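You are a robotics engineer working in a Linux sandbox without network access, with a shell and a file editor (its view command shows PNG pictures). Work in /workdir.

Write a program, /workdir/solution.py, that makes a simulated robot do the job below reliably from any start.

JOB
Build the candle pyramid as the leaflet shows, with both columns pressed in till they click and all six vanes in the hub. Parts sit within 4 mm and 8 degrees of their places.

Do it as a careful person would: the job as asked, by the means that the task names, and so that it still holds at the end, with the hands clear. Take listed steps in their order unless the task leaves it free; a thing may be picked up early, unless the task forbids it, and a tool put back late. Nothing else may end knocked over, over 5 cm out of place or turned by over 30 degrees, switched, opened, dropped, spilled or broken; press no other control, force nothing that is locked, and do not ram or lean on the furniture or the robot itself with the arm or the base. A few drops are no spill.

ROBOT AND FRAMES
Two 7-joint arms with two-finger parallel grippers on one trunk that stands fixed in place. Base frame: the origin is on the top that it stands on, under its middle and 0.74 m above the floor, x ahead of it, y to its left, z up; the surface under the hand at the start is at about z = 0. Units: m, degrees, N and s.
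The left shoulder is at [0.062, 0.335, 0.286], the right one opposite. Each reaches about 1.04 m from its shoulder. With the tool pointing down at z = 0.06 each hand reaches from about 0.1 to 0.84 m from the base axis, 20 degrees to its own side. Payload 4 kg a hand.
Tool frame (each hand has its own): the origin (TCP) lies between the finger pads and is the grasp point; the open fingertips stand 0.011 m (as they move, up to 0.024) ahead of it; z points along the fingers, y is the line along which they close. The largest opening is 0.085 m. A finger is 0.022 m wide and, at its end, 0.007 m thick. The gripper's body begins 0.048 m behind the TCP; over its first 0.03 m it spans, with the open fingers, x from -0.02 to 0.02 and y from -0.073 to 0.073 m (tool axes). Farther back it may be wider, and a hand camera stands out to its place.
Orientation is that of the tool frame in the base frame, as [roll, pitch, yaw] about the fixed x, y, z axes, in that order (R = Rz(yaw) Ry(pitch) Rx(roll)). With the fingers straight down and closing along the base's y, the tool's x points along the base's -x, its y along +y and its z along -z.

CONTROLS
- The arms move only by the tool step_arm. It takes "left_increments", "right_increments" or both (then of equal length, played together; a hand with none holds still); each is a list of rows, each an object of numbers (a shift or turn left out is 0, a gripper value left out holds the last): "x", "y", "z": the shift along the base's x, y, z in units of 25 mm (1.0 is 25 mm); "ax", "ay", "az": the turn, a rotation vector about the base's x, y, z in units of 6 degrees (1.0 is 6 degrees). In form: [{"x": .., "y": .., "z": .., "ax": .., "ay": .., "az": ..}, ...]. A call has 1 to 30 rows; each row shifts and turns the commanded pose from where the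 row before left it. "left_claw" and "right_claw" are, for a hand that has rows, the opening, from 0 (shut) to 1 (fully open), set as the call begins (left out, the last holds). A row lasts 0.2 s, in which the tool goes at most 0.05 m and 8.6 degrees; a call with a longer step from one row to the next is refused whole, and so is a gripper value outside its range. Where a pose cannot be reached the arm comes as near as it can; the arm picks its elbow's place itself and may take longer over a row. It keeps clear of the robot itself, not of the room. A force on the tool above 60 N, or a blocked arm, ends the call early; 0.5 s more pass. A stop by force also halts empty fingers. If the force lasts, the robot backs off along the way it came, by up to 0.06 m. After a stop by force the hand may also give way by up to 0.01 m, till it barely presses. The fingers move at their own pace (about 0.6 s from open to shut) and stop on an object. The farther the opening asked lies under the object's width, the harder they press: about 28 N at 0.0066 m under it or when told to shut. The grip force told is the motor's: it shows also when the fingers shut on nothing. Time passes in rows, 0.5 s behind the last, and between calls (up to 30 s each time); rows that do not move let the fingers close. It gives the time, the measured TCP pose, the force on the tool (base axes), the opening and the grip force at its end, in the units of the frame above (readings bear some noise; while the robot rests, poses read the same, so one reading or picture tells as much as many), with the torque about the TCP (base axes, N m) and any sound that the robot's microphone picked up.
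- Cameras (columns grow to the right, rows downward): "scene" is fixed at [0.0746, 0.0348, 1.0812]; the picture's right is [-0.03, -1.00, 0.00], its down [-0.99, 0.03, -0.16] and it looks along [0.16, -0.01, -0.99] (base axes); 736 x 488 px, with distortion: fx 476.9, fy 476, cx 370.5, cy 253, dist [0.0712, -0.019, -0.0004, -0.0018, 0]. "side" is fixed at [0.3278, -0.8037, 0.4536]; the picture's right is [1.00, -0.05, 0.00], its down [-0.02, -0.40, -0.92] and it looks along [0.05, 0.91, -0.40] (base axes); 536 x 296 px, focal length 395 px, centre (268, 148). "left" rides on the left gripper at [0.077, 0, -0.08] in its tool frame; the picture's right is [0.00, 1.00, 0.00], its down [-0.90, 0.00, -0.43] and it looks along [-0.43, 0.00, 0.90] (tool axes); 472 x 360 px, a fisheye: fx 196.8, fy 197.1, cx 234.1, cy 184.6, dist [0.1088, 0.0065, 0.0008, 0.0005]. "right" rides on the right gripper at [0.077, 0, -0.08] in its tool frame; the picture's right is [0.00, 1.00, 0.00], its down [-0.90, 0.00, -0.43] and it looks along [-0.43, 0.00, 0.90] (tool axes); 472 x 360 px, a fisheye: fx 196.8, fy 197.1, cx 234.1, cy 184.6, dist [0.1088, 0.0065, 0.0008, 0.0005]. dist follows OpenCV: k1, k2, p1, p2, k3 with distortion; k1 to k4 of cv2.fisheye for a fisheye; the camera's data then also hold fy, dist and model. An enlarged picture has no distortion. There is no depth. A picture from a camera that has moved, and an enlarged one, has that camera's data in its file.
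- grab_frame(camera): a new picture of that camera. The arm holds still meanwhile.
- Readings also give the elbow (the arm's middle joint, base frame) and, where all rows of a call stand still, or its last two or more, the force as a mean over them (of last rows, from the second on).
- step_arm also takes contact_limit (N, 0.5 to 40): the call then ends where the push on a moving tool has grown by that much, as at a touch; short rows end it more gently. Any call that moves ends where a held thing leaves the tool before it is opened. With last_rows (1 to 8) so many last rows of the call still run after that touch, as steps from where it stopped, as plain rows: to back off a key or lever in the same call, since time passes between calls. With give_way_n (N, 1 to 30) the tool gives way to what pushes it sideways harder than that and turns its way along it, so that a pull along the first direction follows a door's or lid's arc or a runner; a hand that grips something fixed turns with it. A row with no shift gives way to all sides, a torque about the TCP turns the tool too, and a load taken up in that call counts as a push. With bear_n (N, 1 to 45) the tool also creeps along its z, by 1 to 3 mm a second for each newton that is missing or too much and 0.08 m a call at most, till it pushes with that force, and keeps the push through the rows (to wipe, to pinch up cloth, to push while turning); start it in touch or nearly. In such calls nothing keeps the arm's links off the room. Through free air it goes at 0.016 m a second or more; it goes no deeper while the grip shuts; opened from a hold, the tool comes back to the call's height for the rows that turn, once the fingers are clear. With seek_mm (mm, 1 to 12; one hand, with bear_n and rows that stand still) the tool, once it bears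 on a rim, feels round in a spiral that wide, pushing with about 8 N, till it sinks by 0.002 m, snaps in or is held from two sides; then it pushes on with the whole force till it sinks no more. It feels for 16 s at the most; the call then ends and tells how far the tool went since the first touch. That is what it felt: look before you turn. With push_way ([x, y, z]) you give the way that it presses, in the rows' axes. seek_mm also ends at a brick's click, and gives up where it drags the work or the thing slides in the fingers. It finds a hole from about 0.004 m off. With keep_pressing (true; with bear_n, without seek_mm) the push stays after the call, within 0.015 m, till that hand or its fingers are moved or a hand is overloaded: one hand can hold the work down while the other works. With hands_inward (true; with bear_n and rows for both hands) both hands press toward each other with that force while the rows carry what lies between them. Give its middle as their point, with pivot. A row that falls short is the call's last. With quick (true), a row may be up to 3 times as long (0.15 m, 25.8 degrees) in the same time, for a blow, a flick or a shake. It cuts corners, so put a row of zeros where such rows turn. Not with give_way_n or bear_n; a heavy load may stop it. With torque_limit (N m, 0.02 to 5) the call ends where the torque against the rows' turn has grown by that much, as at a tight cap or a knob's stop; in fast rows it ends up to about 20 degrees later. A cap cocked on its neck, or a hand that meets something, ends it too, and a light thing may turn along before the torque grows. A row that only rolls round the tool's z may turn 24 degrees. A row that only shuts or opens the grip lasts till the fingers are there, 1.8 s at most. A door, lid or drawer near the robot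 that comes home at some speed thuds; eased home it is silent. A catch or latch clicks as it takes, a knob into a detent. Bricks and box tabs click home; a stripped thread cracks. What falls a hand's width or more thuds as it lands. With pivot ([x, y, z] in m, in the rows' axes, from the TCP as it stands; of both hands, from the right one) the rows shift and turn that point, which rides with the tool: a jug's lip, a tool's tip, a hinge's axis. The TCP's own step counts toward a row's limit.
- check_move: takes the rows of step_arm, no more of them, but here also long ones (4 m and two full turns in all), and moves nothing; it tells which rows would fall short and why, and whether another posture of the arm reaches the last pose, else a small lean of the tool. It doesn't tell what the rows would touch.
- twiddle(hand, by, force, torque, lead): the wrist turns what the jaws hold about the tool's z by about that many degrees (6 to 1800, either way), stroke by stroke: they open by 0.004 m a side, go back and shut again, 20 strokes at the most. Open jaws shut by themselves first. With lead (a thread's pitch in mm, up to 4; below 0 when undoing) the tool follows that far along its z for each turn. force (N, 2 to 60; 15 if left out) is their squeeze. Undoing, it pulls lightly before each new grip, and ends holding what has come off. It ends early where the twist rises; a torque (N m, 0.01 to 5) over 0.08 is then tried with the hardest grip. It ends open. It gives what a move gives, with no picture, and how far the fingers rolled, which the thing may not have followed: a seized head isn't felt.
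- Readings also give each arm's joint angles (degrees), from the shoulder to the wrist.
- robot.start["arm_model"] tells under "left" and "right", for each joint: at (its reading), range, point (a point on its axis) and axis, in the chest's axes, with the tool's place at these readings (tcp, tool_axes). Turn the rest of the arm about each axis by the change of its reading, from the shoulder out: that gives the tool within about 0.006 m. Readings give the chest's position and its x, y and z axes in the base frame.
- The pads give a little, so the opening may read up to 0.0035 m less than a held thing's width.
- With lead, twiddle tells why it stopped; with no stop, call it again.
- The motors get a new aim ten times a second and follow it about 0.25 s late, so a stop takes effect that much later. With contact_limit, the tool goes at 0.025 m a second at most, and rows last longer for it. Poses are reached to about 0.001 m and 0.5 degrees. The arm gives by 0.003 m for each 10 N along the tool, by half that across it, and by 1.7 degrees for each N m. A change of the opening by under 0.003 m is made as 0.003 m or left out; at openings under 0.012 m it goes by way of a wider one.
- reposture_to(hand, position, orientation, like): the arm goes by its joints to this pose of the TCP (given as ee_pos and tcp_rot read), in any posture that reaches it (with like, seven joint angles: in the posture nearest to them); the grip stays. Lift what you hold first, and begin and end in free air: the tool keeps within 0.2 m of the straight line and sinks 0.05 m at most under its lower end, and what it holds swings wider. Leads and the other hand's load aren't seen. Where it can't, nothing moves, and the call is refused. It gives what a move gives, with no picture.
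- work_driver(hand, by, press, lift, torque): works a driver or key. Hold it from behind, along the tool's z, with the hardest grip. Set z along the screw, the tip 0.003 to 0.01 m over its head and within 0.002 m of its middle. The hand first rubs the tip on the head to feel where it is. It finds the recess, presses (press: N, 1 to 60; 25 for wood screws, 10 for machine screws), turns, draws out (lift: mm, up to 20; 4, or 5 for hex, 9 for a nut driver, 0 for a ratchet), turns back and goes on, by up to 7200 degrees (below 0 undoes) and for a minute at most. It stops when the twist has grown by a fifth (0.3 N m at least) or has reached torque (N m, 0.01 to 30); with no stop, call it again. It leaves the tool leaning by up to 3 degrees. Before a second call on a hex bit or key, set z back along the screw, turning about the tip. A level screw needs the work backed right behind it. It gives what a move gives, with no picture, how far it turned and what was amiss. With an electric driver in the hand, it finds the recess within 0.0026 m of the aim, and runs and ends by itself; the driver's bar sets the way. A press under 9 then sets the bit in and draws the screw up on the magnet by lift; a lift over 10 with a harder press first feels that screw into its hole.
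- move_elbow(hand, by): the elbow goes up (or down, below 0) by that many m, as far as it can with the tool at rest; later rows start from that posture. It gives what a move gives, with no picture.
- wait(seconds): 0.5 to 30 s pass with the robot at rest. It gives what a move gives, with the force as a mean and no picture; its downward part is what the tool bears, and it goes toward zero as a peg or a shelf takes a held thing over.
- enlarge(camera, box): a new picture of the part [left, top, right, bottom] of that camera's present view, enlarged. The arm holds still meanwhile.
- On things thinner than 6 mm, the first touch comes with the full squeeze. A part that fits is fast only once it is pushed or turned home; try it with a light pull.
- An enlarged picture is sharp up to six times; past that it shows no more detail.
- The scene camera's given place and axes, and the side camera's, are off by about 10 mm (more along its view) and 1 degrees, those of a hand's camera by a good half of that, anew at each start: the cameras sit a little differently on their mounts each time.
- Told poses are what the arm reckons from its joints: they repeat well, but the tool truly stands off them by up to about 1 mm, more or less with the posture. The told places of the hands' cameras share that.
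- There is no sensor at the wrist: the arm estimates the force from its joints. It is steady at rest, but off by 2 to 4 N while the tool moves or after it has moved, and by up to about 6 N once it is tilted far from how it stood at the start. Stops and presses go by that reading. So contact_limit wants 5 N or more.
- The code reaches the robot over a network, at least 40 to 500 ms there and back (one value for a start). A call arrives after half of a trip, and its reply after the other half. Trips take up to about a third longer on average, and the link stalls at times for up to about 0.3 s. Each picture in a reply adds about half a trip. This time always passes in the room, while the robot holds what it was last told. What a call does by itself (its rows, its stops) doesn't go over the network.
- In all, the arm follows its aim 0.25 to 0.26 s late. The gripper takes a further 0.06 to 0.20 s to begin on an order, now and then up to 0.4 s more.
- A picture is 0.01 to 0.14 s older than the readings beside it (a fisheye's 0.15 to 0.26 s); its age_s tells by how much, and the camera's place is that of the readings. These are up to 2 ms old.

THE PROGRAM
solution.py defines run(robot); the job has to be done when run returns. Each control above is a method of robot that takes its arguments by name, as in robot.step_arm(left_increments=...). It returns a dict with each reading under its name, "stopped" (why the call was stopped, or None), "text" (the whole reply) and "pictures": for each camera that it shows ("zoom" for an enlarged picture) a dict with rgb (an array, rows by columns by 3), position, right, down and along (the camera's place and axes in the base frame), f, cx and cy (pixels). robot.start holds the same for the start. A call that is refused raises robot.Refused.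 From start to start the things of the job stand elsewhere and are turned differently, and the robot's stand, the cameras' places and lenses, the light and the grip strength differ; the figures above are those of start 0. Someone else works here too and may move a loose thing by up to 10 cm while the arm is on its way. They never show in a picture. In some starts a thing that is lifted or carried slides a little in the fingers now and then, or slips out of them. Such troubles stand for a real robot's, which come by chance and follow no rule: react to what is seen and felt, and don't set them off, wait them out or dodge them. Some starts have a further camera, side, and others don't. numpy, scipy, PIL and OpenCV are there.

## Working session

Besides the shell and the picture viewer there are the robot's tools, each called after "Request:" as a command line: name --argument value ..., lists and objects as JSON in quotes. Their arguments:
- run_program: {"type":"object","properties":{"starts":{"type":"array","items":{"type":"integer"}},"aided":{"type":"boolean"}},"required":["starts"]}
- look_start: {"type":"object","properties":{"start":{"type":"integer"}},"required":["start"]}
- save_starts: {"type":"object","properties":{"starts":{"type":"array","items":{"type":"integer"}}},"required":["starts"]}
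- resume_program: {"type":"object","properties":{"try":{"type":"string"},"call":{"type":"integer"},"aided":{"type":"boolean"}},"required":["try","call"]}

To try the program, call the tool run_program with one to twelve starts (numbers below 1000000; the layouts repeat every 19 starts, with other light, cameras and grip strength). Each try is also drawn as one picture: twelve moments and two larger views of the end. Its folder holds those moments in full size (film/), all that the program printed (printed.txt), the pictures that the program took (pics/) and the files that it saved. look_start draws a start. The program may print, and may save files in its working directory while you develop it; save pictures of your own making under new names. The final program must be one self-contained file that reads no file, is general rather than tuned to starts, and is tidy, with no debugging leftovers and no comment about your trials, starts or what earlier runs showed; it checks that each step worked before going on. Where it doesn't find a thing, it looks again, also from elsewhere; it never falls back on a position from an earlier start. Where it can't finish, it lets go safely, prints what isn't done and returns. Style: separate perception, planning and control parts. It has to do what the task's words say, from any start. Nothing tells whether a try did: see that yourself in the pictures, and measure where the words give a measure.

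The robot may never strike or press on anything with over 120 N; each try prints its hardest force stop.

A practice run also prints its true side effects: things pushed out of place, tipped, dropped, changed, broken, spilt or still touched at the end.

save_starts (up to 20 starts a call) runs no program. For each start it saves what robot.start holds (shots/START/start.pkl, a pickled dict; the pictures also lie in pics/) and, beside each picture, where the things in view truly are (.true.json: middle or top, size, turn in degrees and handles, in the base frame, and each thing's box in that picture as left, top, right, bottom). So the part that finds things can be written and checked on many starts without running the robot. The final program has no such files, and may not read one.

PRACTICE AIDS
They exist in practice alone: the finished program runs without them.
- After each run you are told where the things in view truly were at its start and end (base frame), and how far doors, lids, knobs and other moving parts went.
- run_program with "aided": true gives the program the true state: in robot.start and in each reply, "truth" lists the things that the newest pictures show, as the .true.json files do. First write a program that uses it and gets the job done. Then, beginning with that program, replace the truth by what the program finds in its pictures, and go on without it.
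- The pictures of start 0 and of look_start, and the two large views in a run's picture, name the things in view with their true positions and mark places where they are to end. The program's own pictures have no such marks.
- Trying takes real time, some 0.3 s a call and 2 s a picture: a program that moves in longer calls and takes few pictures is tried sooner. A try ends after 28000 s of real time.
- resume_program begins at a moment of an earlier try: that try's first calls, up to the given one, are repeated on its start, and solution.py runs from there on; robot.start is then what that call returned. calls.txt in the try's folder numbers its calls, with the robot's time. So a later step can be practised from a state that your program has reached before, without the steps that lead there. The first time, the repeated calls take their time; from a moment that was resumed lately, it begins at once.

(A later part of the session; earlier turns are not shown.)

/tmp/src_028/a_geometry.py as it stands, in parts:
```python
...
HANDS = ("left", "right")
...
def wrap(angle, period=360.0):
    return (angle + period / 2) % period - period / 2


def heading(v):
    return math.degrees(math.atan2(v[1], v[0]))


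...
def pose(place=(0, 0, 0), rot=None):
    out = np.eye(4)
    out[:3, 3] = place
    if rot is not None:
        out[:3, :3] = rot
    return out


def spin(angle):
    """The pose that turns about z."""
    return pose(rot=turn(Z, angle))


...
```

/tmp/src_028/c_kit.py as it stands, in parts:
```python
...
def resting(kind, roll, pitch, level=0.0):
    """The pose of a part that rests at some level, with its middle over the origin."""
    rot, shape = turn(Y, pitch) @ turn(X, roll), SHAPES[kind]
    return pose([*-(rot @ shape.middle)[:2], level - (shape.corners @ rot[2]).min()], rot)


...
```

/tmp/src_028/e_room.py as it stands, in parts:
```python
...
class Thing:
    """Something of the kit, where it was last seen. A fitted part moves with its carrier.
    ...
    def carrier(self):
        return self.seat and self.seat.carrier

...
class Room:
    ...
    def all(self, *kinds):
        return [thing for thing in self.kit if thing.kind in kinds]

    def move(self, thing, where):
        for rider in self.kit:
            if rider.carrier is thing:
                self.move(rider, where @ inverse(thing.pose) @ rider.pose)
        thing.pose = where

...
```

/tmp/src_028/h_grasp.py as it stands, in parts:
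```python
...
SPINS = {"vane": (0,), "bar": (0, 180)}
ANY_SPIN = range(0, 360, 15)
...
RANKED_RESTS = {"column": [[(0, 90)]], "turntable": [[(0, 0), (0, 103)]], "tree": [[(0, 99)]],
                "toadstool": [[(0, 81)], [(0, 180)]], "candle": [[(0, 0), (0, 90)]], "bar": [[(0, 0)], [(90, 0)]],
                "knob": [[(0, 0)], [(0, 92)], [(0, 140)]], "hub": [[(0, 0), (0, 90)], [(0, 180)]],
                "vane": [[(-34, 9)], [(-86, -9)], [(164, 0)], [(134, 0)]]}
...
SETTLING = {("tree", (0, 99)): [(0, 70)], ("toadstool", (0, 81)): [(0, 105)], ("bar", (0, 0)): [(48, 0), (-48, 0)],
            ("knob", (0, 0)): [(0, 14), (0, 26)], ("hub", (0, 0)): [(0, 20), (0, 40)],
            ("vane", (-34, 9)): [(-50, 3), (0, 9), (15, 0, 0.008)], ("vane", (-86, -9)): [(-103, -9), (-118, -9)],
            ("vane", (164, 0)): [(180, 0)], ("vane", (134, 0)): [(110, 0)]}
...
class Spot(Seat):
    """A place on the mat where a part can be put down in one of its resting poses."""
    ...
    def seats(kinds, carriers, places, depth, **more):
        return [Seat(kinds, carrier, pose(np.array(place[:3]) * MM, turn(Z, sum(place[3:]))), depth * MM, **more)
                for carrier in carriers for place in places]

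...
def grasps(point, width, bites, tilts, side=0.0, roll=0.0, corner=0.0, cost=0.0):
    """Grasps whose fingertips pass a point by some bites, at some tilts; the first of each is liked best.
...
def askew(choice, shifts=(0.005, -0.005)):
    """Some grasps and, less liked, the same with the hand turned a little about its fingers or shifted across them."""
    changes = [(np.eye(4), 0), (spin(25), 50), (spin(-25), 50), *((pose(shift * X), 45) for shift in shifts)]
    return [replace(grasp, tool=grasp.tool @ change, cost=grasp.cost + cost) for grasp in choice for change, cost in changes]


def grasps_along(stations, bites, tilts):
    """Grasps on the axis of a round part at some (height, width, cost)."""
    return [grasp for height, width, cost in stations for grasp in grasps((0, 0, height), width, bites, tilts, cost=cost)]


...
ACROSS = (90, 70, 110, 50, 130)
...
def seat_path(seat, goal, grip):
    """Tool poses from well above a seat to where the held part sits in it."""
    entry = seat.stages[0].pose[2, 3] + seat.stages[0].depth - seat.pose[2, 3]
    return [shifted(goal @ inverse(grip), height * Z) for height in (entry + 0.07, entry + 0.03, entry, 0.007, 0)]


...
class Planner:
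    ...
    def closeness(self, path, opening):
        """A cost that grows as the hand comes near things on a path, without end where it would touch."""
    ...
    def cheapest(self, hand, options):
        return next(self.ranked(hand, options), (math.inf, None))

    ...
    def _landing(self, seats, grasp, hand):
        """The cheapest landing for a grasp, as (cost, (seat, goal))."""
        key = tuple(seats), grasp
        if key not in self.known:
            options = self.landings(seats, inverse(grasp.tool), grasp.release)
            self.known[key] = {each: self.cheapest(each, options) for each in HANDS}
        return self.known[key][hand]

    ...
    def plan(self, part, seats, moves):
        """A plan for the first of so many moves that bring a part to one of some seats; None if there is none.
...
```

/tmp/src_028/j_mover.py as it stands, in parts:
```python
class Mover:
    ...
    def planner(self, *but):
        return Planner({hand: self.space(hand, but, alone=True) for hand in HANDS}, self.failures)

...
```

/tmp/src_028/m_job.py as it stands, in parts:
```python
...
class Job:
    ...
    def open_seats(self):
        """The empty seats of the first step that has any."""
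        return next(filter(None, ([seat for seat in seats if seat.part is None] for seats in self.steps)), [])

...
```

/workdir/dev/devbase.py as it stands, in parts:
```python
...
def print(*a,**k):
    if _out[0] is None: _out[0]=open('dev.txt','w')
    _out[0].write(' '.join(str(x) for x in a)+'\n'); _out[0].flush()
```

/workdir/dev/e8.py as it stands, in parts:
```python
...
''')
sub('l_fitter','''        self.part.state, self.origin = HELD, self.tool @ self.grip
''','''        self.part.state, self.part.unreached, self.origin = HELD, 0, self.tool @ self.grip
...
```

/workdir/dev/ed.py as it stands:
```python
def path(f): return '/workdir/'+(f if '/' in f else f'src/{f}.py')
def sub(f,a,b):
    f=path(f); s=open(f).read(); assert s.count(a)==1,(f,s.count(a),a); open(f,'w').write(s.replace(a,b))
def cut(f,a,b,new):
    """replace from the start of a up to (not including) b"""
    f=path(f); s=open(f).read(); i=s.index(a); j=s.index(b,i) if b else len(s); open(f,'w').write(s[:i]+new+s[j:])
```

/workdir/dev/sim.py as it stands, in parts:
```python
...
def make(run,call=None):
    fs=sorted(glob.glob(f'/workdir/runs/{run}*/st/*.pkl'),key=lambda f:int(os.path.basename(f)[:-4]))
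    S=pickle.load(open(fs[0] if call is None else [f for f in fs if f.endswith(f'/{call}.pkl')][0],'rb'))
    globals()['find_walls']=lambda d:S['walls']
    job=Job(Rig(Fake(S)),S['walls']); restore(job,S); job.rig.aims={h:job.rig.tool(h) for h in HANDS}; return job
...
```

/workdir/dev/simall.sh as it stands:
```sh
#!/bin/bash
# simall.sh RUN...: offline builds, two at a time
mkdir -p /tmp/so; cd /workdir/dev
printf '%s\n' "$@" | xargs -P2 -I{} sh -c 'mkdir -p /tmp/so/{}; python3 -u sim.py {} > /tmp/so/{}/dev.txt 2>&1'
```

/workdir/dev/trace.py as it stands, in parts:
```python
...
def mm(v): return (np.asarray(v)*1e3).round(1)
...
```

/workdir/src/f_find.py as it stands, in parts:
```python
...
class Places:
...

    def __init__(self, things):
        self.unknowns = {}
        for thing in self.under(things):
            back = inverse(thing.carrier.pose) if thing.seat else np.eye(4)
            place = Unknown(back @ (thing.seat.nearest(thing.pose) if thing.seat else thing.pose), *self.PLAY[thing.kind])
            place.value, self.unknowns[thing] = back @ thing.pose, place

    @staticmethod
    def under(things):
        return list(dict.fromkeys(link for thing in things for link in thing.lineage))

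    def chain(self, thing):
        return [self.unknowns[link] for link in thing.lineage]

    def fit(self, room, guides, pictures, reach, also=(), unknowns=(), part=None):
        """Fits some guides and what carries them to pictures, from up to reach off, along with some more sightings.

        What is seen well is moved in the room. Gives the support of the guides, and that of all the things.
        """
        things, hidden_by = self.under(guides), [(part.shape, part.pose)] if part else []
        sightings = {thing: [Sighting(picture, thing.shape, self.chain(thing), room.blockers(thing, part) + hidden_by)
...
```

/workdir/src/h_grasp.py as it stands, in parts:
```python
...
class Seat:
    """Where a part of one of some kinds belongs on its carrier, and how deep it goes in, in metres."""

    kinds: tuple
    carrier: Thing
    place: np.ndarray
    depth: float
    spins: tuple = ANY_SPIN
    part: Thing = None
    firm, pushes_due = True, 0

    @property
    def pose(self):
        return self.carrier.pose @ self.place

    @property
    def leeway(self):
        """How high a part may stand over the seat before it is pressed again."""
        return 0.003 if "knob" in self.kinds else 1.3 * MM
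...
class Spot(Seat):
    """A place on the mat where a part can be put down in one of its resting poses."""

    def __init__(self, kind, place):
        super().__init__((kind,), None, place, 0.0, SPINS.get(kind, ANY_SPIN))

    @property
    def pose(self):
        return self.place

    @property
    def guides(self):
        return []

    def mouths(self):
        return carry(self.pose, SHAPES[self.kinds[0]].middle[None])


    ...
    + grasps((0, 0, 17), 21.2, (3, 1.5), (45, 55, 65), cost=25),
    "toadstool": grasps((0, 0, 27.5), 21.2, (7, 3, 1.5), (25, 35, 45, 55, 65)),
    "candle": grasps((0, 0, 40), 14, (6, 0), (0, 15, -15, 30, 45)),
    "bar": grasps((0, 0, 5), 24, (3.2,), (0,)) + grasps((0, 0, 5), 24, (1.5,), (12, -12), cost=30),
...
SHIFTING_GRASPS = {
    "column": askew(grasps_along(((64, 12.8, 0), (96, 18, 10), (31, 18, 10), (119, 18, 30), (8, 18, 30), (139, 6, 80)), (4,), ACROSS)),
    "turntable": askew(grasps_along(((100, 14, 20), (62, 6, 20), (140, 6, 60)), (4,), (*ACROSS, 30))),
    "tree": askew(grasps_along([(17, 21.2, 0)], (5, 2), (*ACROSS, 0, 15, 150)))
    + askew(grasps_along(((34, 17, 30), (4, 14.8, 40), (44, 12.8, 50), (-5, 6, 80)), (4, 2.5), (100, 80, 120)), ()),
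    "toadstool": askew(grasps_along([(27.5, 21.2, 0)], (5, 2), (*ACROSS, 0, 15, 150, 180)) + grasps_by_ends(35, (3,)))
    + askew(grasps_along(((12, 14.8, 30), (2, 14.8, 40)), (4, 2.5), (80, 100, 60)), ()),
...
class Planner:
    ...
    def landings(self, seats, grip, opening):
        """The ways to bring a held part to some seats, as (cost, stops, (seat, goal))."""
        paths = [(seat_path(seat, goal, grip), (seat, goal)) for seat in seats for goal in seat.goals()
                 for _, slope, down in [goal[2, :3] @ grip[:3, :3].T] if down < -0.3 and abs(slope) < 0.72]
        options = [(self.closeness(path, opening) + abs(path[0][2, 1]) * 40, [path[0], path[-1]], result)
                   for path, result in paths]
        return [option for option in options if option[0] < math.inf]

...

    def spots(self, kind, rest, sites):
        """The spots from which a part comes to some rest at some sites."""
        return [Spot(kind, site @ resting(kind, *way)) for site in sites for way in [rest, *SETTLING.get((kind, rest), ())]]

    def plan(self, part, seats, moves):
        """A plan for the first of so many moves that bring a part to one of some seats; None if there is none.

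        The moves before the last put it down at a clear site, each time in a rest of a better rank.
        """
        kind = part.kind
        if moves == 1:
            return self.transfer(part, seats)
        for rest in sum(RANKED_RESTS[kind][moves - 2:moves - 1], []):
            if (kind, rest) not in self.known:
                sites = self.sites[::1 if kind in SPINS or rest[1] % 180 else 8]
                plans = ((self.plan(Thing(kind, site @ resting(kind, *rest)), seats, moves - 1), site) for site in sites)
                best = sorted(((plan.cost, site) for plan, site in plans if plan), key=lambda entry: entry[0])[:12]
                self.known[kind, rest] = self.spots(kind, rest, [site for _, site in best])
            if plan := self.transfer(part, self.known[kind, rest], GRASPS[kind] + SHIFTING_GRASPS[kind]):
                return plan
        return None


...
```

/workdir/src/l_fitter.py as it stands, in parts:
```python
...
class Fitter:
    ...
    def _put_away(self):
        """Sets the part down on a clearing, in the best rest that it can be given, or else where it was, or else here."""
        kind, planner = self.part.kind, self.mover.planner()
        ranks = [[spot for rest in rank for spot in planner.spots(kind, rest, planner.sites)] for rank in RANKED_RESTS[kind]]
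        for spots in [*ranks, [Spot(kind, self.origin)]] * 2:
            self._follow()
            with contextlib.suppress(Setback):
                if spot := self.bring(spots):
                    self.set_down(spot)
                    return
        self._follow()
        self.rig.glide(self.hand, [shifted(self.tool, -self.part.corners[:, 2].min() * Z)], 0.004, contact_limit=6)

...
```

```bash
cd /workdir/dev; cat > /tmp/g.py <<'EOF'
import sys; sys.argv=sys.argv[:1]
exec(open('/workdir/dev/sim.py').read().split("if __name__")[0])
def mk(bites,tilts,corner=0,cost=0):
    out=[]
    for b in bites:
        for t in tilts:
            g,=grasps((0,0,27.5),21.2,(b,),(t,),corner=corner); g.cost=cost+0.8*abs(t-25)+6*(7-b)**.7; g.tag=(b,t,corner); out.append(g)
    return out
for run,call in (('029_start68',255),('029_start68',280),('029_start68',469),('029_start68',526),('029_start68',588),('029_start68',219)):
    job=make(run,call); part,=job.room.all('toadstool'); seats=job.open_seats(); seat=seats[0]; tt=seat.carrier; home=tt.pose; col=heading(tt.carrier.pose[:3,0])
    print(run,call,mm(part.middle),'axis %.0f'%heading(part.pose[:3,2]),len(seats))
    res={}
    for side in (col+90,col-90):
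        job.room.move(tt,home); job.room.move(tt,home@spin(wrap(side-heading(seat.pose[:3,3]-home[:3,3]))))
        pl=job.mover.planner(part)
        for g in mk((7,5,4,3,1.5),(25,35,45,55,65))+mk((7,5,4),(25,35,45,55,65),-4):
            picks=pl.picks(part,g); r=[]
            for h in HANDS:
                a=pl.cheapest(h,picks)[0] if picks else math.inf; b=pl._landing([seat],g,h)[0]
                r.append((a+b,a,b))
            res[g.tag]=min(res.get(g.tag,(math.inf,math.inf,math.inf)),*r)
    for b,c in ((7,0),(5,0),(4,0),(3,0),(1.5,0),(7,-4),(5,-4),(4,-4)):
        print('  bite',b,'corner',c,' | '.join('%d: %4.0f+%4.0f'%(t,*res[b,t,c][1:]) for t in (25,35,45,55,65)))
EOF
python3 /tmp/g.py
```

```text
029_start68 255 [ 540.4 -159.5    9. ] axis 180 1
  bite 7 corner 0 25:  inf+  26 | 35:  inf+  24 | 45:  114+  24 | 55:   61+  77 | 65:   42+ 144
  bite 5 corner 0 25:  160+  24 | 35:  103+  22 | 45:   79+  38 | 55:   49+  64 | 65:   34+ 142
  bite 4 corner 0 25:  149+  24 | 35:   98+  22 | 45:   74+  36 | 55:   45+  59 | 65:   32+ 143
  bite 3 corner 0 25:  142+  23 | 35:   94+  21 | 45:   71+  35 | 55:   43+  54 | 65:   30+ 143
  bite 1.5 corner 0 25:  138+  22 | 35:   90+  21 | 45:   68+  32 | 55:   40+  50 | 65:   28+ 144
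  bite 7 corner -4 25:  120+  24 | 35:   94+  25 | 45:   74+  38 | 55:   48+  63 | 65:   37+ 157
  bite 5 corner -4 25:  115+  22 | 35:   88+  23 | 45:   68+  35 | 55:   41+  56 | 65:   32+ 151
  bite 4 corner -4 25:  113+  21 | 35:   86+  22 | 45:   66+  34 | 55:   39+  54 | 65:   30+ 150
029_start68 280 [ 638.5 -259.5    9.1] axis 164 1
  bite 7 corner 0 25:  inf+  37 | 35:  inf+  36 | 45:   73+  37 | 55:   51+  71 | 65:  inf+ 140
  bite 5 corner 0 25:  119+  37 | 35:   83+  35 | 45:   54+  33 | 55:   40+  59 | 65:  inf+ 135
  bite 4 corner 0 25:  111+  36 | 35:   79+  35 | 45:   50+  32 | 55:   37+  54 | 65:  inf+ 134
  bite 3 corner 0 25:  106+  36 | 35:   76+  34 | 45:   47+  30 | 55:   35+  50 | 65:  inf+ 133
  bite 1.5 corner 0 25:  101+  35 | 35:   73+  32 | 45:   44+  28 | 55:   33+  45 | 65:  inf+ 131
  bite 7 corner -4 25:   85+  37 | 35:   67+  35 | 45:   47+  34 | 55:   54+  58 | 65:  inf+ 151
  bite 5 corner -4 25:   82+  35 | 35:   62+  32 | 45:   41+  31 | 55:   48+  50 | 65:  inf+ 142
  bite 4 corner -4 25:   81+  34 | 35:   61+  31 | 45:   39+  30 | 55:   45+  48 | 65:  inf+ 139
029_start68 469 [171.2 -99.    9. ] axis 162 1
  bite 7 corner 0 25:  inf+  36 | 35:  inf+  34 | 45:  inf+  34 | 55:  inf+  73 | 65:   66+ inf
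  bite 5 corner 0 25:  inf+  34 | 35:  inf+  32 | 45:  inf+  32 | 55:  inf+  63 | 65:   58+ inf
  bite 4 corner 0 25:  inf+  34 | 35:  inf+  32 | 45:  inf+  31 | 55:  inf+  58 | 65:   55+ inf
  bite 3 corner 0 25:  inf+  33 | 35:  inf+  31 | 45:  inf+  31 | 55:  inf+  54 | 65:  147+ 158
  bite 1.5 corner 0 25:  inf+  32 | 35:  inf+  31 | 45:  inf+  30 | 55:  140+  50 | 65:  101+ 160
  bite 7 corner -4 25:  inf+  34 | 35:  inf+  35 | 45:  inf+  36 | 55:  inf+  60 | 65:   61+ inf
  bite 5 corner -4 25:  inf+  32 | 35:  inf+  33 | 45:  inf+  34 | 55:  inf+  53 | 65:   55+ inf
  bite 4 corner -4 25:  inf+  31 | 35:  inf+  32 | 45:  inf+  33 | 55:  162+  51 | 65:  123+ 175
029_start68 526 [ 221.6 -121.9    9.1] axis 137 1
  bite 7 corner 0 25:  inf+  28 | 35:  inf+  27 | 45:  120+  27 | 55:   73+  66 | 65:   80+ 153
  bite 5 corner 0 25:  inf+  27 | 35:  inf+  25 | 45:   88+  34 | 55:   60+  55 | 65:   73+ 150
  bite 4 corner 0 25:  inf+  26 | 35:  inf+  25 | 45:   84+  32 | 55:   56+  51 | 65:   70+ 148
  bite 3 corner 0 25:  inf+  26 | 35:  inf+  24 | 45:   81+  31 | 55:   54+  48 | 65:   68+ 149
  bite 1.5 corner 0 25:  inf+  25 | 35:  inf+  24 | 45:   78+  29 | 55:   51+  43 | 65:   65+ 151
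  bite 7 corner -4 25:  inf+  27 | 35:  inf+  28 | 45:   78+  35 | 55:   61+  52 | 65:   81+ 179
  bite 5 corner -4 25:  inf+  25 | 35:  inf+  26 | 45:   72+  31 | 55:   56+  46 | 65:   76+ 165
  bite 4 corner -4 25:  inf+  24 | 35:  inf+  25 | 45:   70+  30 | 55:   55+  44 | 65:   74+ 162
029_start68 588 [ 543.3 -158.     9.2] axis -133 1
  bite 7 corner 0 25:  inf+  25 | 35:  inf+  23 | 45:   88+  39 | 55:   54+  70 | 65:   35+ 156
  bite 5 corner 0 25:  inf+  23 | 35:  105+  37 | 45:   65+  36 | 55:   41+  59 | 65:   26+ 153
  bite 4 corner 0 25:  inf+  23 | 35:   99+  36 | 45:   61+  35 | 55:   37+  55 | 65:   24+ 152
  bite 3 corner 0 25:  inf+  22 | 35:   96+  36 | 45:   57+  33 | 55:   34+  51 | 65:   22+ 152
  bite 1.5 corner 0 25:  inf+  22 | 35:   91+  35 | 45:   54+  31 | 55:   31+  46 | 65:   20+ 154
  bite 7 corner -4 25:  inf+  23 | 35:   92+  38 | 45:   60+  37 | 55:   39+  57 | 65:   29+ 179
  bite 5 corner -4 25:  inf+  21 | 35:   86+  35 | 45:   54+  34 | 55:   33+  50 | 65:   23+ 167
  bite 4 corner -4 25:  inf+  20 | 35:   84+  34 | 45:   52+  33 | 55:   31+  48 | 65:   21+ 164
029_start68 219 [410.1  68.1   9.1] axis 74 1
  bite 7 corner 0 25:  inf+  22 | 35:  inf+  21 | 45:  inf+  21 | 55:  inf+  66 | 65:  inf+ 149
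  bite 5 corner 0 25:  inf+  21 | 35:  inf+  20 | 45:  inf+  20 | 55:  inf+  53 | 65:  inf+ 145
  bite 4 corner 0 25:  inf+  20 | 35:  inf+  19 | 45:  inf+  19 | 55:  inf+  48 | 65:  inf+ 144
  bite 3 corner 0 25:  inf+  20 | 35:  inf+  19 | 45:  inf+  19 | 55:  inf+  44 | 65:  inf+ 144
  bite 1.5 corner 0 25:  inf+  19 | 35:  inf+  18 | 45:  inf+  18 | 55:  inf+  40 | 65:  110+ 143
  bite 7 corner -4 25:  inf+  21 | 35:  inf+  23 | 45:  inf+  26 | 55:  inf+  52 | 65:  inf+ 162
  bite 5 corner -4 25:  inf+  19 | 35:  inf+  20 | 45:  inf+  24 | 55:  inf+  45 | 65:  inf+ 153
  bite 4 corner -4 25:  inf+  18 | 35:  inf+  19 | 45:  inf+  23 | 55:  inf+  42 | 65:  160+ 151
```

```bash
cd /workdir/dev; grep -h -E "^PLAN.*tree.* lean (9|10|7|8)[0-9] " ../runs/029_start70/dev.txt ../runs/029_start75/dev.txt ../runs/028_start73/dev.txt ../runs/028_start63/dev.txt; grep -B1 -A5 "cost 64/" ../runs/029_start70/dev.txt | cut -c1-200; sed -n 40,52p ../src/c_kit.py; grep -n -A12 "^def fingertip" ../src/*.py; for r in 029_start70 029_start75 028_start73 028_start63; do ls ../runs/$r/st | sort -n | tr '\n' ' '; echo; done
```

```text
PLAN t446 c237 tree [422.6 -65.5   8.7] lean 102 left Spot cost 64/145 tilt 18 side 38 cpu 61
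PLAN t527 c274 tree [416.4 -80.5   8.7] lean 102 right Spot cost 13/129 tilt 19 side 43 cpu 72
PLAN t601 c302 tree [221.9 148.7   8.8] lean 102 left Seat cost 41/212 tilt 47 side -135 cpu 77
PLAN t472 c239 tree [529.2 -84.9   8.8] lean 101 right Spot cost 29/145 tilt 17 side -115 cpu 57
PLAN t522 c261 tree [ 214.  -232.2    8.8] lean 103 left Spot cost 29/146 tilt 33 side -48 cpu 65
PLAN t608 c294 tree [ 225.5 -239.8    8.9] lean 100 right Seat cost 33/172 tilt 55 side -83 cpu 70
PLAN t556 c285 tree [ 315.2 -493.9    9.5] lean 97 right Spot cost 58/157 tilt 16 side 116 cpu 67
PLAN t620 c310 tree [ 539.9 -338.9    8.8] lean 101 right Seat cost 33/199 tilt 56 side 90 cpu 70

PLAN t446 c237 tree [422.6 -65.5   8.7] lean 102 left Spot cost 64/145 tilt 18 side 38 cpu 61
 confirm 0.85 [-0.3 -0.2 -0. ] 0.2 pic 76
 LOSE tree loose [422.9 -65.9   9.2]
Setback: the fingers missed the tree.
 park right True t481 c251
 park left True t502 c262
    return Shape("turntable", solids, [round_hole(x, y, DISC_TOP, 6.6) for x, y, _ in ring(DISC_REACH, 3)])


def tree_shape():
    tiers = [[(10.6, 16.2), (10.6, 18.1), (5.3, 26.4)], [(8.5, 26.4), (8.5, 28.3), (4.3, 36.5)],
             [(6.4, 36.5), (6.4, 38.5), (1.1, 53.3)]]
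    return Shape("tree", [pin(6, 0, 8, "wood"), turned([(7.4, FIGURE_PEG), (7.4, 16.2)], "bark"),
                          *(turned(tier, "green") for tier in tiers)])


def toadstool_shape():
    return Shape("toadstool", [pin(6, 0, 8, "wood"), turned([(7.4, FIGURE_PEG), (5.8, 27)], "white"),
                               turned([(10.6, 27)] + rounded(10.6, 27.4, 0, 80, 7, 0.73), "red")])
../src/c_kit.py:108:def fingertip(opening):
../src/c_kit.py-109-    """How far the fingertips stand ahead of the TCP."""
../src/c_kit.py-110-    return math.sqrt(0.057 ** 2 - (opening / 2 - 0.0056) ** 2) - 0.0326
../src/c_kit.py-111-
../src/c_kit.py-112-
../src/c_kit.py-113-def gripper_blocks(opening):
../src/c_kit.py-114-    """The hand as rows of (x from, x to, y from, y to, z from, z to, rounding), mirrored in y; the camera is last."""
../src/c_kit.py-115-    half, tip = opening / 2 / MM, fingertip(opening) / MM
../src/c_kit.py-116-    return np.array([(-8, 8, half, half + 7, tip - 38, tip, 0),
../src/c_kit.py-117-                     (-11, 11, half, half + 7, tip - 38, tip - 3.2, 0),
../src/c_kit.py-118-                     (-7, 7, half, half + 13.5, tip - 38, tip - 6, 0),
../src/c_kit.py-119-                     (-20, 20, half, half + 33, tip - 55, tip - 37, 0),
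../src/c_kit.py-120-                     (-20, 20, min(half, 10), 62 + 0.3 * half, -100, tip - 53, 0),
58.pkl 93.pkl 128.pkl 159.pkl 187.pkl 227.pkl 250.pkl 264.pkl 274.pkl 292.pkl 302.pkl 343.pkl 380.pkl 419.pkl 453.pkl 487.pkl 499.pkl 541.pkl 579.pkl 619.pkl 622.pkl 630.pkl 665.pkl 695.pkl 726.pkl 761.pkl 789.pkl 822.pkl 839.pkl 847.pkl 878.pkl 891.pkl 
48.pkl 81.pkl 112.pkl 142.pkl 186.pkl 229.pkl 253.pkl 261.pkl 281.pkl 294.pkl 325.pkl 359.pkl 396.pkl 430.pkl 464.pkl 476.pkl 488.pkl 496.pkl 542.pkl 555.pkl 574.pkl 641.pkl 682.pkl 686.pkl 693.pkl 727.pkl 758.pkl 790.pkl 826.pkl 856.pkl 890.pkl 921.pkl 934.pkl 
69.pkl 111.pkl 149.pkl 183.pkl 214.pkl 242.pkl 283.pkl 325.pkl 362.pkl 399.pkl 433.pkl 466.pkl 478.pkl 508.pkl 521.pkl 535.pkl 541.pkl 584.pkl 628.pkl 663.pkl 696.pkl 729.pkl 733.pkl 740.pkl 772.pkl 801.pkl 833.pkl 867.pkl 889.pkl 896.pkl 925.pkl 943.pkl 
57.pkl 87.pkl 119.pkl 150.pkl 178.pkl 184.pkl 213.pkl 274.pkl 302.pkl 310.pkl 345.pkl 383.pkl 417.pkl 452.pkl 491.pkl 507.pkl 551.pkl 592.pkl 658.pkl 699.pkl 727.pkl 757.pkl 787.pkl 801.pkl 811.pkl 842.pkl 875.pkl 908.pkl 920.pkl 
```

```bash
cd /workdir/dev; sed -e "s/(0,0,27.5)/(0,0,17)/; s/part,=job.room.all('toadstool')/part=max(job.room.all('tree'),key=lambda t:lean(t.pose))/" -e "s/^for run,call in .*/for run,call in (('029_start70',302),('029_start75',294),('029_start75',229),('028_start63',310),('029_start70',227)):/; s/(25,35,45,55,65)/(35,45,55,65,75)/g; s/mk((7,5,4),/mk((7,5,4,3),/; s/(4,-4)):/(4,-4),(3,-4)):/" /tmp/g.py > /tmp/g2.py; python3 /tmp/g2.py
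```

```text
029_start70 302 [221.9 148.7   8.8] axis 45 1
  bite 7 corner 0 35:  inf+ inf | 45:  inf+ inf | 55:  inf+ inf | 65:   93+ inf | 75:  161+ inf
  bite 5 corner 0 35:  inf+  58 | 45:  inf+  86 | 55:   76+ inf | 65:   75+ inf | 75:  150+ inf
  bite 4 corner 0 35:  inf+  49 | 45:  inf+  73 | 55:   72+ 134 | 65:   70+ inf | 75:  147+ inf
  bite 3 corner 0 35:  inf+  43 | 45:  inf+  65 | 55:   68+  94 | 65:   67+ inf | 75:  144+ inf
  bite 1.5 corner 0 35:  inf+  37 | 45:  inf+  58 | 55:   64+  82 | 65:   63+ inf | 75:  121+ inf
  bite 7 corner -4 35:  inf+ inf | 45:  110+ inf | 55:   67+ inf | 65:   71+ inf | 75:  148+ inf
  bite 5 corner -4 35:  inf+ inf | 45:   91+ inf | 55:   62+ inf | 65:   65+ inf | 75:  143+ inf
  bite 4 corner -4 35:  inf+ inf | 45:   86+ inf | 55:   60+ inf | 65:   63+ inf | 75:  129+ inf
  bite 3 corner -4 35:  inf+  71 | 45:   83+ inf | 55:   58+ inf | 65:   61+ inf | 75:   90+ inf
029_start75 294 [ 225.5 -239.8    8.9] axis 97 1
  bite 7 corner 0 35:  inf+ inf | 45:  inf+ inf | 55:  inf+ inf | 65:   67+ inf | 75:   68+ inf
  bite 5 corner 0 35:  inf+  55 | 45:  112+  76 | 55:   70+ inf | 65:   47+ inf | 75:   55+ inf
  bite 4 corner 0 35:  inf+  46 | 45:  101+  63 | 55:   64+ inf | 65:   43+ inf | 75:   52+ inf
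  bite 3 corner 0 35:  inf+  41 | 45:   95+  56 | 55:   62+  69 | 65:   40+ inf | 75:   49+ inf
  bite 1.5 corner 0 35:  inf+  34 | 45:   89+  49 | 55:   57+  56 | 65:   36+ inf | 75:   46+ inf
  bite 7 corner -4 35:  119+ inf | 45:   85+ inf | 55:   60+ inf | 65:   45+ inf | 75:   57+ inf
  bite 5 corner -4 35:  115+ inf | 45:   80+ inf | 55:   54+ inf | 65:   39+ inf | 75:   51+ inf
  bite 4 corner -4 35:  113+ inf | 45:   78+ inf | 55:   52+ inf | 65:   36+ inf | 75:   49+ inf
  bite 3 corner -4 35:  112+  72 | 45:   76+ inf | 55:   50+ inf | 65:   35+ inf | 75:   47+ inf
029_start75 229 [529.2 -84.9   8.8] axis 60 1
  bite 7 corner 0 35:  inf+ inf | 45:  inf+ inf | 55:  inf+ inf | 65:  inf+ inf | 75:  inf+ inf
  bite 5 corner 0 35:  inf+  50 | 45:  inf+  70 | 55:  inf+ inf | 65:  inf+ inf | 75:  inf+ inf
  bite 4 corner 0 35:  inf+  41 | 45:  inf+  57 | 55:  inf+ inf | 65:  inf+ inf | 75:  inf+ inf
  bite 3 corner 0 35:  inf+  35 | 45:  inf+  50 | 55:  inf+  65 | 65:  inf+ inf | 75:  inf+ inf
  bite 1.5 corner 0 35:  inf+  29 | 45:  inf+  43 | 55:  inf+  52 | 65:  inf+ inf | 75:  inf+ inf
  bite 7 corner -4 35:  inf+ inf | 45:  inf+ inf | 55:  inf+ inf | 65:  inf+ inf | 75:  inf+ inf
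  bite 5 corner -4 35:  inf+ inf | 45:  inf+ inf | 55:  inf+ inf | 65:  inf+ inf | 75:  inf+ inf
  bite 4 corner -4 35:  inf+ inf | 45:  inf+ inf | 55:  inf+ inf | 65:  inf+ inf | 75:  inf+ inf
  bite 3 corner -4 35:  inf+  62 | 45:  inf+ inf | 55:  inf+ inf | 65:  inf+ inf | 75:  inf+ inf
028_start63 310 [ 539.9 -338.9    8.8] axis -90 1
  bite 7 corner 0 35:  inf+ inf | 45:  inf+ inf | 55:  inf+ inf | 65:   58+ inf | 75:   44+ inf
  bite 5 corner 0 35:  inf+  57 | 45:  inf+  74 | 55:   51+ inf | 65:   38+ inf | 75:   32+ inf
  bite 4 corner 0 35:  inf+  48 | 45:  inf+  62 | 55:   46+ inf | 65:   34+ inf | 75:   28+ inf
  bite 3 corner 0 35:  inf+  42 | 45:  inf+  55 | 55:   42+ inf | 65:   31+ inf | 75:   25+ inf
  bite 1.5 corner 0 35:  inf+  36 | 45:   90+  52 | 55:   38+ inf | 65:   27+ inf | 75:   23+ inf
  bite 7 corner -4 35:  inf+ inf | 45:   81+ inf | 55:   41+ inf | 65:   34+ inf | 75:   32+ inf
  bite 5 corner -4 35:  inf+ inf | 45:   76+ inf | 55:   35+ inf | 65:   28+ inf | 75:   26+ inf
  bite 4 corner -4 35:  inf+ inf | 45:   74+ inf | 55:   33+ inf | 65:   26+ inf | 75:   24+ inf
  bite 3 corner -4 35:  inf+  67 | 45:   72+ inf | 55:   31+ inf | 65:   24+ inf | 75:   22+ inf
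029_start70 227 [422.6 -65.5   8.7] axis -142 1
  bite 7 corner 0 35:  inf+ inf | 45:  inf+ inf | 55:  inf+ inf | 65:  inf+ inf | 75:  inf+ inf
  bite 5 corner 0 35:  inf+  52 | 45:  inf+  77 | 55:  inf+ inf | 65:  inf+ inf | 75:  inf+ inf
  bite 4 corner 0 35:  inf+  43 | 45:  inf+  64 | 55:  inf+ 133 | 65:  inf+ inf | 75:  inf+ inf
  bite 3 corner 0 35:  inf+  38 | 45:  inf+  56 | 55:  inf+  89 | 65:  inf+ inf | 75:  inf+ inf
  bite 1.5 corner 0 35:  inf+  31 | 45:  inf+  49 | 55:  inf+  77 | 65:  inf+ inf | 75:  inf+ inf
  bite 7 corner -4 35:  inf+ inf | 45:  inf+ inf | 55:  inf+ inf | 65:  inf+ inf | 75:  inf+ inf
  bite 5 corner -4 35:  inf+ inf | 45:  inf+ inf | 55:  inf+ inf | 65:  inf+ inf | 75:  inf+ inf
  bite 4 corner -4 35:  inf+ inf | 45:  inf+ inf | 55:  inf+ inf | 65:  inf+ inf | 75:  inf+ inf
  bite 3 corner -4 35:  inf+  67 | 45:  inf+ inf | 55:  inf+ inf | 65:  inf+ inf | 75:  inf+ inf
```

```bash
cd /workdir/dev; cat > /tmp/e.py <<'EOF'
from ed import *
sub('h_grasp','''    "toadstool": grasps((0, 0, 27.5), 21.2, (7, 3, 1.5), (25, 35, 45, 55, 65)),
''','''    "toadstool": grasps((0, 0, 27.5), 21.2, (7, 5), (25, 35, 45))
    + grasps((0, 0, 27.5), 21.2, (7, 5), (35, 45, 55, 65), corner=-4, cost=20),
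''')
sub('h_grasp','''askew(grasps_along([(27.5, 21.2, 0)], (5, 2), (*ACROSS, 0, 15, 150, 180))''','''askew(grasps_along([(27.5, 21.2, 0)], (6, 4), (*ACROSS, 0, 15, 150, 180))''')
sub('h_grasp','''    "column": askew(grasps_along(((64, 12.8, 0), (96, 18, 10), (31, 18, 10), (119, 18, 30), (8, 18, 30), (139, 6, 80)), (4,), ACROSS)),
''','''    "column": askew(grasps_along(((64, 12.8, 0), (96, 18, 10), (31, 18, 10), (119, 18, 30), (8, 18, 30), (139, 6, 80)),
                                 (4,), ACROSS)),
''')
EOF
PYTHONPATH=.:$PYTHONPATH python3 /tmp/e.py; awk 'length>126{print FILENAME": "FNR": "length}' ../src/*.py; rm -rf /tmp/so; time ./simall.sh 029_start68 029_start72 028_start63 027_start44 023_start50 023_start53 023_start54 028_start65; for d in /tmp/so/*; do echo "== $d"; grep -E "PLAN.*toadstool|Setback|built|Not fitted|END|Error" $d/dev.txt | cut -c1-150; done
```

```text
../src/f_find.py: 186: 128
../src/f_find.py: 254: 133
../src/f_find.py: 323: 127
../src/g_motion.py: 56: 127
../src/g_motion.py: 261: 127
../src/k_scout.py: 52: 129
../src/k_scout.py: 149: 131
../src/m_job.py: 61: 127
== /tmp/so/023_start50
PLAN t230 c117 toadstool [481.7 108.   17.5] lean 0 left Seat cost 0/40 tilt 25 side 107 cpu 5
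The pyramid is built.
END t 1185 cpu 69
== /tmp/so/023_start53
PLAN t391 c182 toadstool [447.4 153.6   9.2] lean 82 right Seat cost 54/339 tilt 17 side 3 cpu 13
Setback: the right hand found no way to the vane.
Setback: the right hand found no way to the vane.
Setback: the right hand found no way to the vane.
The pyramid is built.
END t 1218 cpu 76
== /tmp/so/023_start54
PLAN t269 c141 toadstool [ 267.6 -402.8   17.5] lean 0 right Seat cost 10/85 tilt 25 side 31 cpu 10
The pyramid is built.
END t 1169 cpu 66
== /tmp/so/027_start44
PLAN t313 c158 toadstool [ 434.6 -219.4    9.4] lean 83 right Seat cost 54/244 tilt 18 side -168 cpu 11
Setback: the toadstool can't be brought to its place as it is held.
PLAN t344 c172 toadstool [ 540. -340.    9.] lean 81 right Seat cost 54/284 tilt 16 side 135 cpu 12
The pyramid is built.
END t 1247 cpu 53
== /tmp/so/028_start63
PLAN t346 c157 toadstool [ 434.7 -219.1    9.2] lean 82 right Seat cost 54/240 tilt 17 side -168 cpu 11
Setback: the toadstool can't be brought to its place as it is held.
PLAN t393 c178 toadstool [ 540. -340.    9.] lean 81 left Seat cost 46/222 tilt 26 side -90 cpu 13
The pyramid is built.
END t 1246 cpu 54
== /tmp/so/028_start65
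PLAN t255 c119 toadstool [419.5  51.4  27.1] lean 0 right Seat cost 0/52 tilt 25 side -64 cpu 5
The pyramid is built.
END t 1220 cpu 62
== /tmp/so/029_start68
PLAN t341 c172 toadstool [410.1  68.1   9.1] lean 81 right Spot cost 55/155 tilt 17 side -106 cpu 21
PLAN t376 c187 toadstool [ 540. -160.    9.] lean 81 right Seat cost 54/274 tilt 16 side -45 cpu 22
Setback: the left hand found no way to the vane.
Setback: the right hand found no way to the vane.
The pyramid is built.
END t 1180 cpu 125
== /tmp/so/029_start72
PLAN t357 c178 toadstool [446.9 152.7   9. ] lean 81 right Seat cost 54/283 tilt 16 side 3 cpu 13
The pyramid is built.
END t 1156 cpu 78
real	5m17.875s
user	9m41.625s
sys	0m1.361s
```

```bash
cd /workdir/dev; ls ../runs/sim_029_start68/st | sort -n | head -12 | tr '\n' ' '; cat > /tmp/g3.py <<'EOF'
import sys; sys.argv=sys.argv[:1]
exec(open('/workdir/dev/sim.py').read().split("if __name__")[0])
job=make('029_start68',219); part,=job.room.all('toadstool'); seats=job.open_seats(); seat=seats[0]; tt=seat.carrier; home=tt.pose; col=heading(tt.carrier.pose[:3,0])
for side in (col+90,col-90):
    job.room.move(tt,home); job.room.move(tt,home@spin(wrap(side-heading(seat.pose[:3,3]-home[:3,3]))))
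    pl=job.mover.planner(part)
    for k,site in enumerate(pl.sites):
        p=pl.plan(Thing('toadstool',site@resting('toadstool',0,81)),[seat],1)
        if k%8==0: print('\n',mm(site[:2,3]),end=' ')
        print('%9s'%('%d/%d'%(p.grasp.cost,p.cost) if p else '-'),end=' ')
    print()
EOF
python3 /tmp/g3.py
```

```text
43.pkl 64.pkl 86.pkl 108.pkl 128.pkl 163.pkl 187.pkl 213.pkl 234.pkl 255.pkl 275.pkl 296.pkl 
 [ 160. -120.]    20/129    53/257    36/219    53/264    53/345         -         -    45/298 
 [ 540. -160.]         -         -    53/315    53/274    36/201    20/165    36/193    53/310 
 [160. 420.]    45/419         -         -         -         -         -         -    20/197 
 [ 160. -260.]    20/136    20/135    20/142         -         -         -         -         - 

 [ 160. -120.]     20/96    45/223    45/144         -    17/139         -    45/317    25/201 
 [ 540. -160.]         -         -         -    45/205    28/122    28/114     28/99         - 
 [160. 420.]     20/93    45/233         -         -         -         -         -    17/112 
 [ 160. -260.]    20/104     20/97     25/91         -         -         -         -    45/342 
```

```bash
cd /workdir/dev; cat > /tmp/e.py <<'EOF'
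from ed import *
sub('h_grasp','''    firm, pushes_due = True, 0
''','''    firm, pushes_due, toll = True, 0, 0.0
''')
sub('h_grasp','''    """A place on the mat where a part can be put down in one of its resting poses."""

    def __init__(self, kind, place):
        super().__init__((kind,), None, place, 0.0, SPINS.get(kind, ANY_SPIN))
''','''    """A place on the mat where a part can be put down; the toll is how much more it costs to go on from there."""

    def __init__(self, kind, place, toll=0.0):
        super().__init__((kind,), None, place, 0.0, SPINS.get(kind, ANY_SPIN))
        self.toll = toll
''')
sub('h_grasp','''        options = [(self.closeness(path, opening) + abs(path[0][2, 1]) * 40, [path[0], path[-1]], result)
                   for path, result in paths]
''','''        options = [(self.closeness(path, opening) + abs(path[0][2, 1]) * 40 + seat.toll, [path[0], path[-1]], (seat, goal))
                   for path, seat, goal in paths]
''')
sub('h_grasp','''        paths = [(seat_path(seat, goal, grip), (seat, goal)) for seat''','''        paths = [(seat_path(seat, goal, grip), seat, goal) for seat''')
cut('h_grasp','''    def spots(self, kind, rest, sites):''','''    def plan(self, part''','''    @staticmethod
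    def spots(kind, rest, site, toll=0.0):
        """The spots from which a part comes to some rest at a site."""
        return [Spot(kind, site @ resting(kind, *way), toll) for way in [rest, *SETTLING.get((kind, rest), ())]]

''')
sub('h_grasp','''                self.known[kind, rest] = self.spots(kind, rest, [site for _, site in best])
''','''                self.known[kind, rest] = [spot for cost, site in best
                                          for spot in self.spots(kind, rest, site, cost - best[0][0])]
''')
sub('l_fitter','''        ranks = [[spot for rest in rank for spot in planner.spots(kind, rest, planner.sites)] for rank in RANKED_RESTS[kind]]
''','''        ranks = [[spot for rest in rank for site in planner.sites for spot in planner.spots(kind, rest, site)]
                 for rank in RANKED_RESTS[kind]]
''')
EOF
PYTHONPATH=.:$PYTHONPATH python3 /tmp/e.py; cp -r /tmp/so /tmp/so_old; rm -rf /tmp/so; timeout 570 ./simall.sh 029_start68 029_start72 028_start63 029_start67 029_start70 029_start71 029_start75 028_start73 028_start74 028_start45; for d in /tmp/so/*; do echo "== $d"; grep -E -A2 "PLAN.*Spot" $d/dev.txt | grep -E "PLAN" | cut -c1-130;  grep -E "PLAN.*(toadstool|tree).*lean [1-9].*Seat|Setback|built|Not fitted|END|Error" $d/dev.txt | cut -c1-150; done
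```

```text
== /tmp/so/028_start45
PLAN t1060 c483 vane [177.2 373.5   7.4] lean 38 right Spot cost 40/341 tilt 32 side 35 cpu 48
The pyramid is built.
END t 1152 cpu 53
== /tmp/so/028_start63
PLAN t477 c214 tree [ 315.2 -493.9    9.5] lean 97 right Spot cost 58/167 tilt 16 side 116 cpu 22
PLAN t346 c157 toadstool [ 434.7 -219.1    9.2] lean 82 right Seat cost 54/240 tilt 17 side -168 cpu 11
Setback: the toadstool can't be brought to its place as it is held.
PLAN t393 c178 toadstool [ 540. -340.    9.] lean 81 left Seat cost 46/222 tilt 26 side -90 cpu 13
PLAN t504 c226 tree [ 540.  -340.     9.1] lean 99 right Seat cost 33/164 tilt 54 side 90 cpu 24
The pyramid is built.
END t 1246 cpu 52
== /tmp/so/028_start73
PLAN t663 c304 bar [453.6 -44.1   5. ] lean 0 left Spot cost 0/22 tilt 20 side -135 cpu 45
PLAN t432 c196 tree [486.2 -26.3  17.7] lean 54 left Seat cost 41/282 tilt 12 side -175 cpu 13
Setback: no bar could be taken.
Setback: no bar could be taken.
Setback: no bar could be taken.
Not fitted: 1 bar, 2 knob, 1 hub, 6 vane
END t 697 cpu 46
== /tmp/so/028_start74
Setback: the right hand didn't arrive: blocked.
Setback: the right hand didn't arrive: blocked.
Setback: the right hand didn't arrive: blocked.
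Setback: the right hand didn't arrive: blocked.
Setback: the right hand didn't arrive: blocked.
Not fitted: 2 tree or toadstool, 4 candle, 1 bar, 2 knob, 1 hub, 6 vane
END t 387 cpu 32
== /tmp/so/029_start67
PLAN t999 c462 vane [104.5 214.    7. ] lean 30 right Spot cost 36/229 tilt 36 side -148 cpu 50
PLAN t1089 c503 vane [369.9 328.7  11.7] lean 86 left Spot cost 10/275 tilt 9 side 79 cpu 63
The pyramid is built.
END t 1177 cpu 74
== /tmp/so/029_start68
PLAN t341 c172 toadstool [410.1  68.1   9.1] lean 81 left Spot cost 55/178 tilt 17 side -106 cpu 21
PLAN t1064 c497 vane [ 46.2 215.    7.9] lean 38 left Spot cost 10/296 tilt 46 side 109 cpu 72
PLAN t1071 c499 vane [ 46.2 215.    7.9] lean 38 right Spot cost 10/374 tilt 32 side 109 cpu 93
PLAN t1074 c501 vane [ 46.2 215.    7.9] lean 38 right Spot cost 50/294 tilt 33 side -73 cpu 117
PLAN t371 c185 toadstool [ 160. -120.    9.] lean 81 right Seat cost 20/132 tilt 46 side 180 cpu 25
Setback: the left hand found no way to the vane.
Setback: the right hand found no way to the vane.
The pyramid is built.
END t 1170 cpu 120
== /tmp/so/029_start70
PLAN t392 c180 tree [422.6 -65.5   8.7] lean 102 right Spot cost 40/172 tilt 15 side 41 cpu 15
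PLAN t1153 c516 vane [210.7 362.9   7. ] lean 38 left Spot cost 10/324 tilt 32 side -101 cpu 71
PLAN t428 c194 tree [220.  140.    9.1] lean 99 left Seat cost 33/161 tilt 54 side -135 cpu 18
The pyramid is built.
END t 1242 cpu 73
== /tmp/so/029_start71
PLAN t852 c400 vane [410.3  76.8   8.6] lean 135 left Spot cost 20/100 tilt 15 side 88 cpu 65
PLAN t889 c415 vane [ 200.  -260.     8.7] lean 164 right Spot cost 20/141 tilt 46 side 135 cpu 88
PLAN t931 c430 vane [460.   20.   11.5] lean 86 left Spot cost 40/174 tilt 9 side 45 cpu 102
The pyramid is built.
END t 1234 cpu 113
== /tmp/so/029_start72
PLAN t989 c468 vane [506.4 295.3   7.2] lean 37 left Spot cost 20/245 tilt 17 side 101 cpu 58
PLAN t1066 c503 vane [193.4 396.3   7.1] lean 38 right Spot cost 30/442 tilt 26 side -115 cpu 73
PLAN t357 c178 toadstool [446.9 152.7   9. ] lean 81 right Seat cost 54/283 tilt 16 side 3 cpu 13
The pyramid is built.
END t 1156 cpu 76
== /tmp/so/029_start75
PLAN t364 c170 tree [529.2 -84.9   8.8] lean 101 right Spot cost 79/181 tilt 9 side -145 cpu 19
PLAN t1134 c514 vane [351.  370.6   7.1] lean 39 left Spot cost 36/206 tilt 36 side -94 cpu 80
PLAN t404 c184 tree [160.  -80.    9.1] lean 99 right Seat cost 33/164 tilt 54 side 135 cpu 22
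Setback: the right hand found no way to the vane.
Setback: the right hand found no way to the vane.
Setback: the right hand found no way to the vane.
The pyramid is built.
END t 1212 cpu 85
```

```bash
cd /workdir/dev; diff -rq ../src /tmp/src_028; for s in 73 74; do echo "== $s"; tail -22 /tmp/so/028_start$s/dev.txt | cut -c1-170; done; echo; grep -E -A3 "PLAN.* bar |no bar" ../runs/028_start73/dev.txt | cut -c1-150
```

```text
Files ../src/d_fit.py and /tmp/src_028/d_fit.py differ
Files ../src/h_grasp.py and /tmp/src_028/h_grasp.py differ
Files ../src/l_fitter.py and /tmp/src_028/l_fitter.py differ
== 73
PLAN t484 c218 candle [ 342.4 -302.7   34.3] lean 1 right Seat cost 0/59 tilt 1 side -44 cpu 16
 watch True t521 c233 side 80 (own -15) elev 27 dist 0.35 cpu 1.3

PLAN t536 c242 candle [ 402.3 -301.6   34.1] lean 1 right Seat cost 0/40 tilt 1 side -61 cpu 18
 park left True t552 c250
 watch True t562 c254 side 80 (own 15) elev 27 dist 0.29 cpu 0.4

PLAN t577 c263 candle [ 343.4 -357.6   34.3] lean 1 right Seat cost 0/70 tilt 1 side -13 cpu 20
 watch True t607 c275 side 60 (own 165) elev 27 dist 0.29 cpu 0.4

PLAN t622 c284 candle [ 403.5 -356.3   34.1] lean 1 right Seat cost 0/65 tilt 1 side 104 cpu 21
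 watch True t648 c295 side 80 (own -165) elev 40 dist 0.35 cpu 0.4
Setback: no bar could be taken.

PLAN t663 c304 bar [453.6 -44.1   5. ] lean 0 left Spot cost 0/22 tilt 20 side -135 cpu 45
 LOSE bar loose [421.8 -75.9   5. ]
Setback: no bar could be taken.
Setback: no bar could be taken.
 park left True t692 c316
 park right True t697 c317
Not fitted: 1 bar, 2 knob, 1 hub, 6 vane
END t 697 cpu 46
== 74
Setback: the right hand didn't arrive: blocked.

PLAN t291 c137 toadstool [556.7   3.4  17.5] lean 0 left Seat cost 0/42 tilt 25 side -173 cpu 16
 watch True t319 c148 side -146 (own -0) elev 22 dist 0.25 cpu 0.2

PLAN t331 c156 turntable [334.2 193.1  98.7] lean 0 left NoneType cost 0/12 tilt 0 side -45 cpu 19

PLAN t354 c166 tree [148.7 -43.7  26.6] lean 0 left Seat cost 0/77 tilt 25 side 9 cpu 19
  !! cannot follow right [ 86.  35.  -2. 134. 124.  47.  13.]
Setback: the right hand didn't arrive: blocked.

PLAN t361 c168 tree [148.7 -43.7  26.6] lean 0 left Seat cost 10/103 tilt 25 side 9 cpu 25
  !! cannot follow right [ 86.  35.  -2. 134. 124.  47.  13.]
Setback: the right hand didn't arrive: blocked.

PLAN t369 c170 tree [175.8 141.   26.6] lean 0 left Seat cost 8/133 tilt 35 side -51 cpu 31
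  !! cannot follow right [ 86.  35.  -2. 134. 124.  47.  13.]
Setback: the right hand didn't arrive: blocked.
 park left True t380 c173
  !! cannot follow right [ 86.  35.  -2. 134. 124.  47.  13.]
Not fitted: 2 tree or toadstool, 4 candle, 1 bar, 2 knob, 1 hub, 6 vane
END t 387 cpu 32

Setback: no bar could be taken.
 park left True t975 c519
INSPECT t977 c521 pics 171 .. 174 cpu 106
    column [ 0.2 -0.  -0.7  0.   0.1  0. ] 0.86 
--
PLAN t977 c521 bar [452.4 -44.3   5.1] lean 0 right Spot cost 49/174 tilt 0 side -83 cpu 107
 confirm 1.00 [-0.4  0.3  0. ] 0.2 pic 175
 picked t996 c529 opening 24.1
 meas r sup 1.00 0.00 0.00 part [-0.4  0.3  1.7  0.6 -0.4 -0.1] guide [0. 0. 0. 0. 0. 0.] off [-35.2  -1.   72. ] 0.9 pic 176
--
PLAN t1024 c541 bar [ 540.4 -399.4    5.1] lean 0 right BarSeat cost 0/62 tilt 0 side 90 cpu 109
 confirm 1.00 [ 0.8 -0.6  0. ] 0.0 pic 180
 picked t1040 c549 opening 24.1
 meas r sup 0.89 0.93 0.92 part [ 0.6 -0.2  1.2 -0.1  0.4 -0. ] guide [ 0.2 -0.7  0.1  0.   0.   0.1] off [34.6  0.6 82.7] 0.7 pic 181
```

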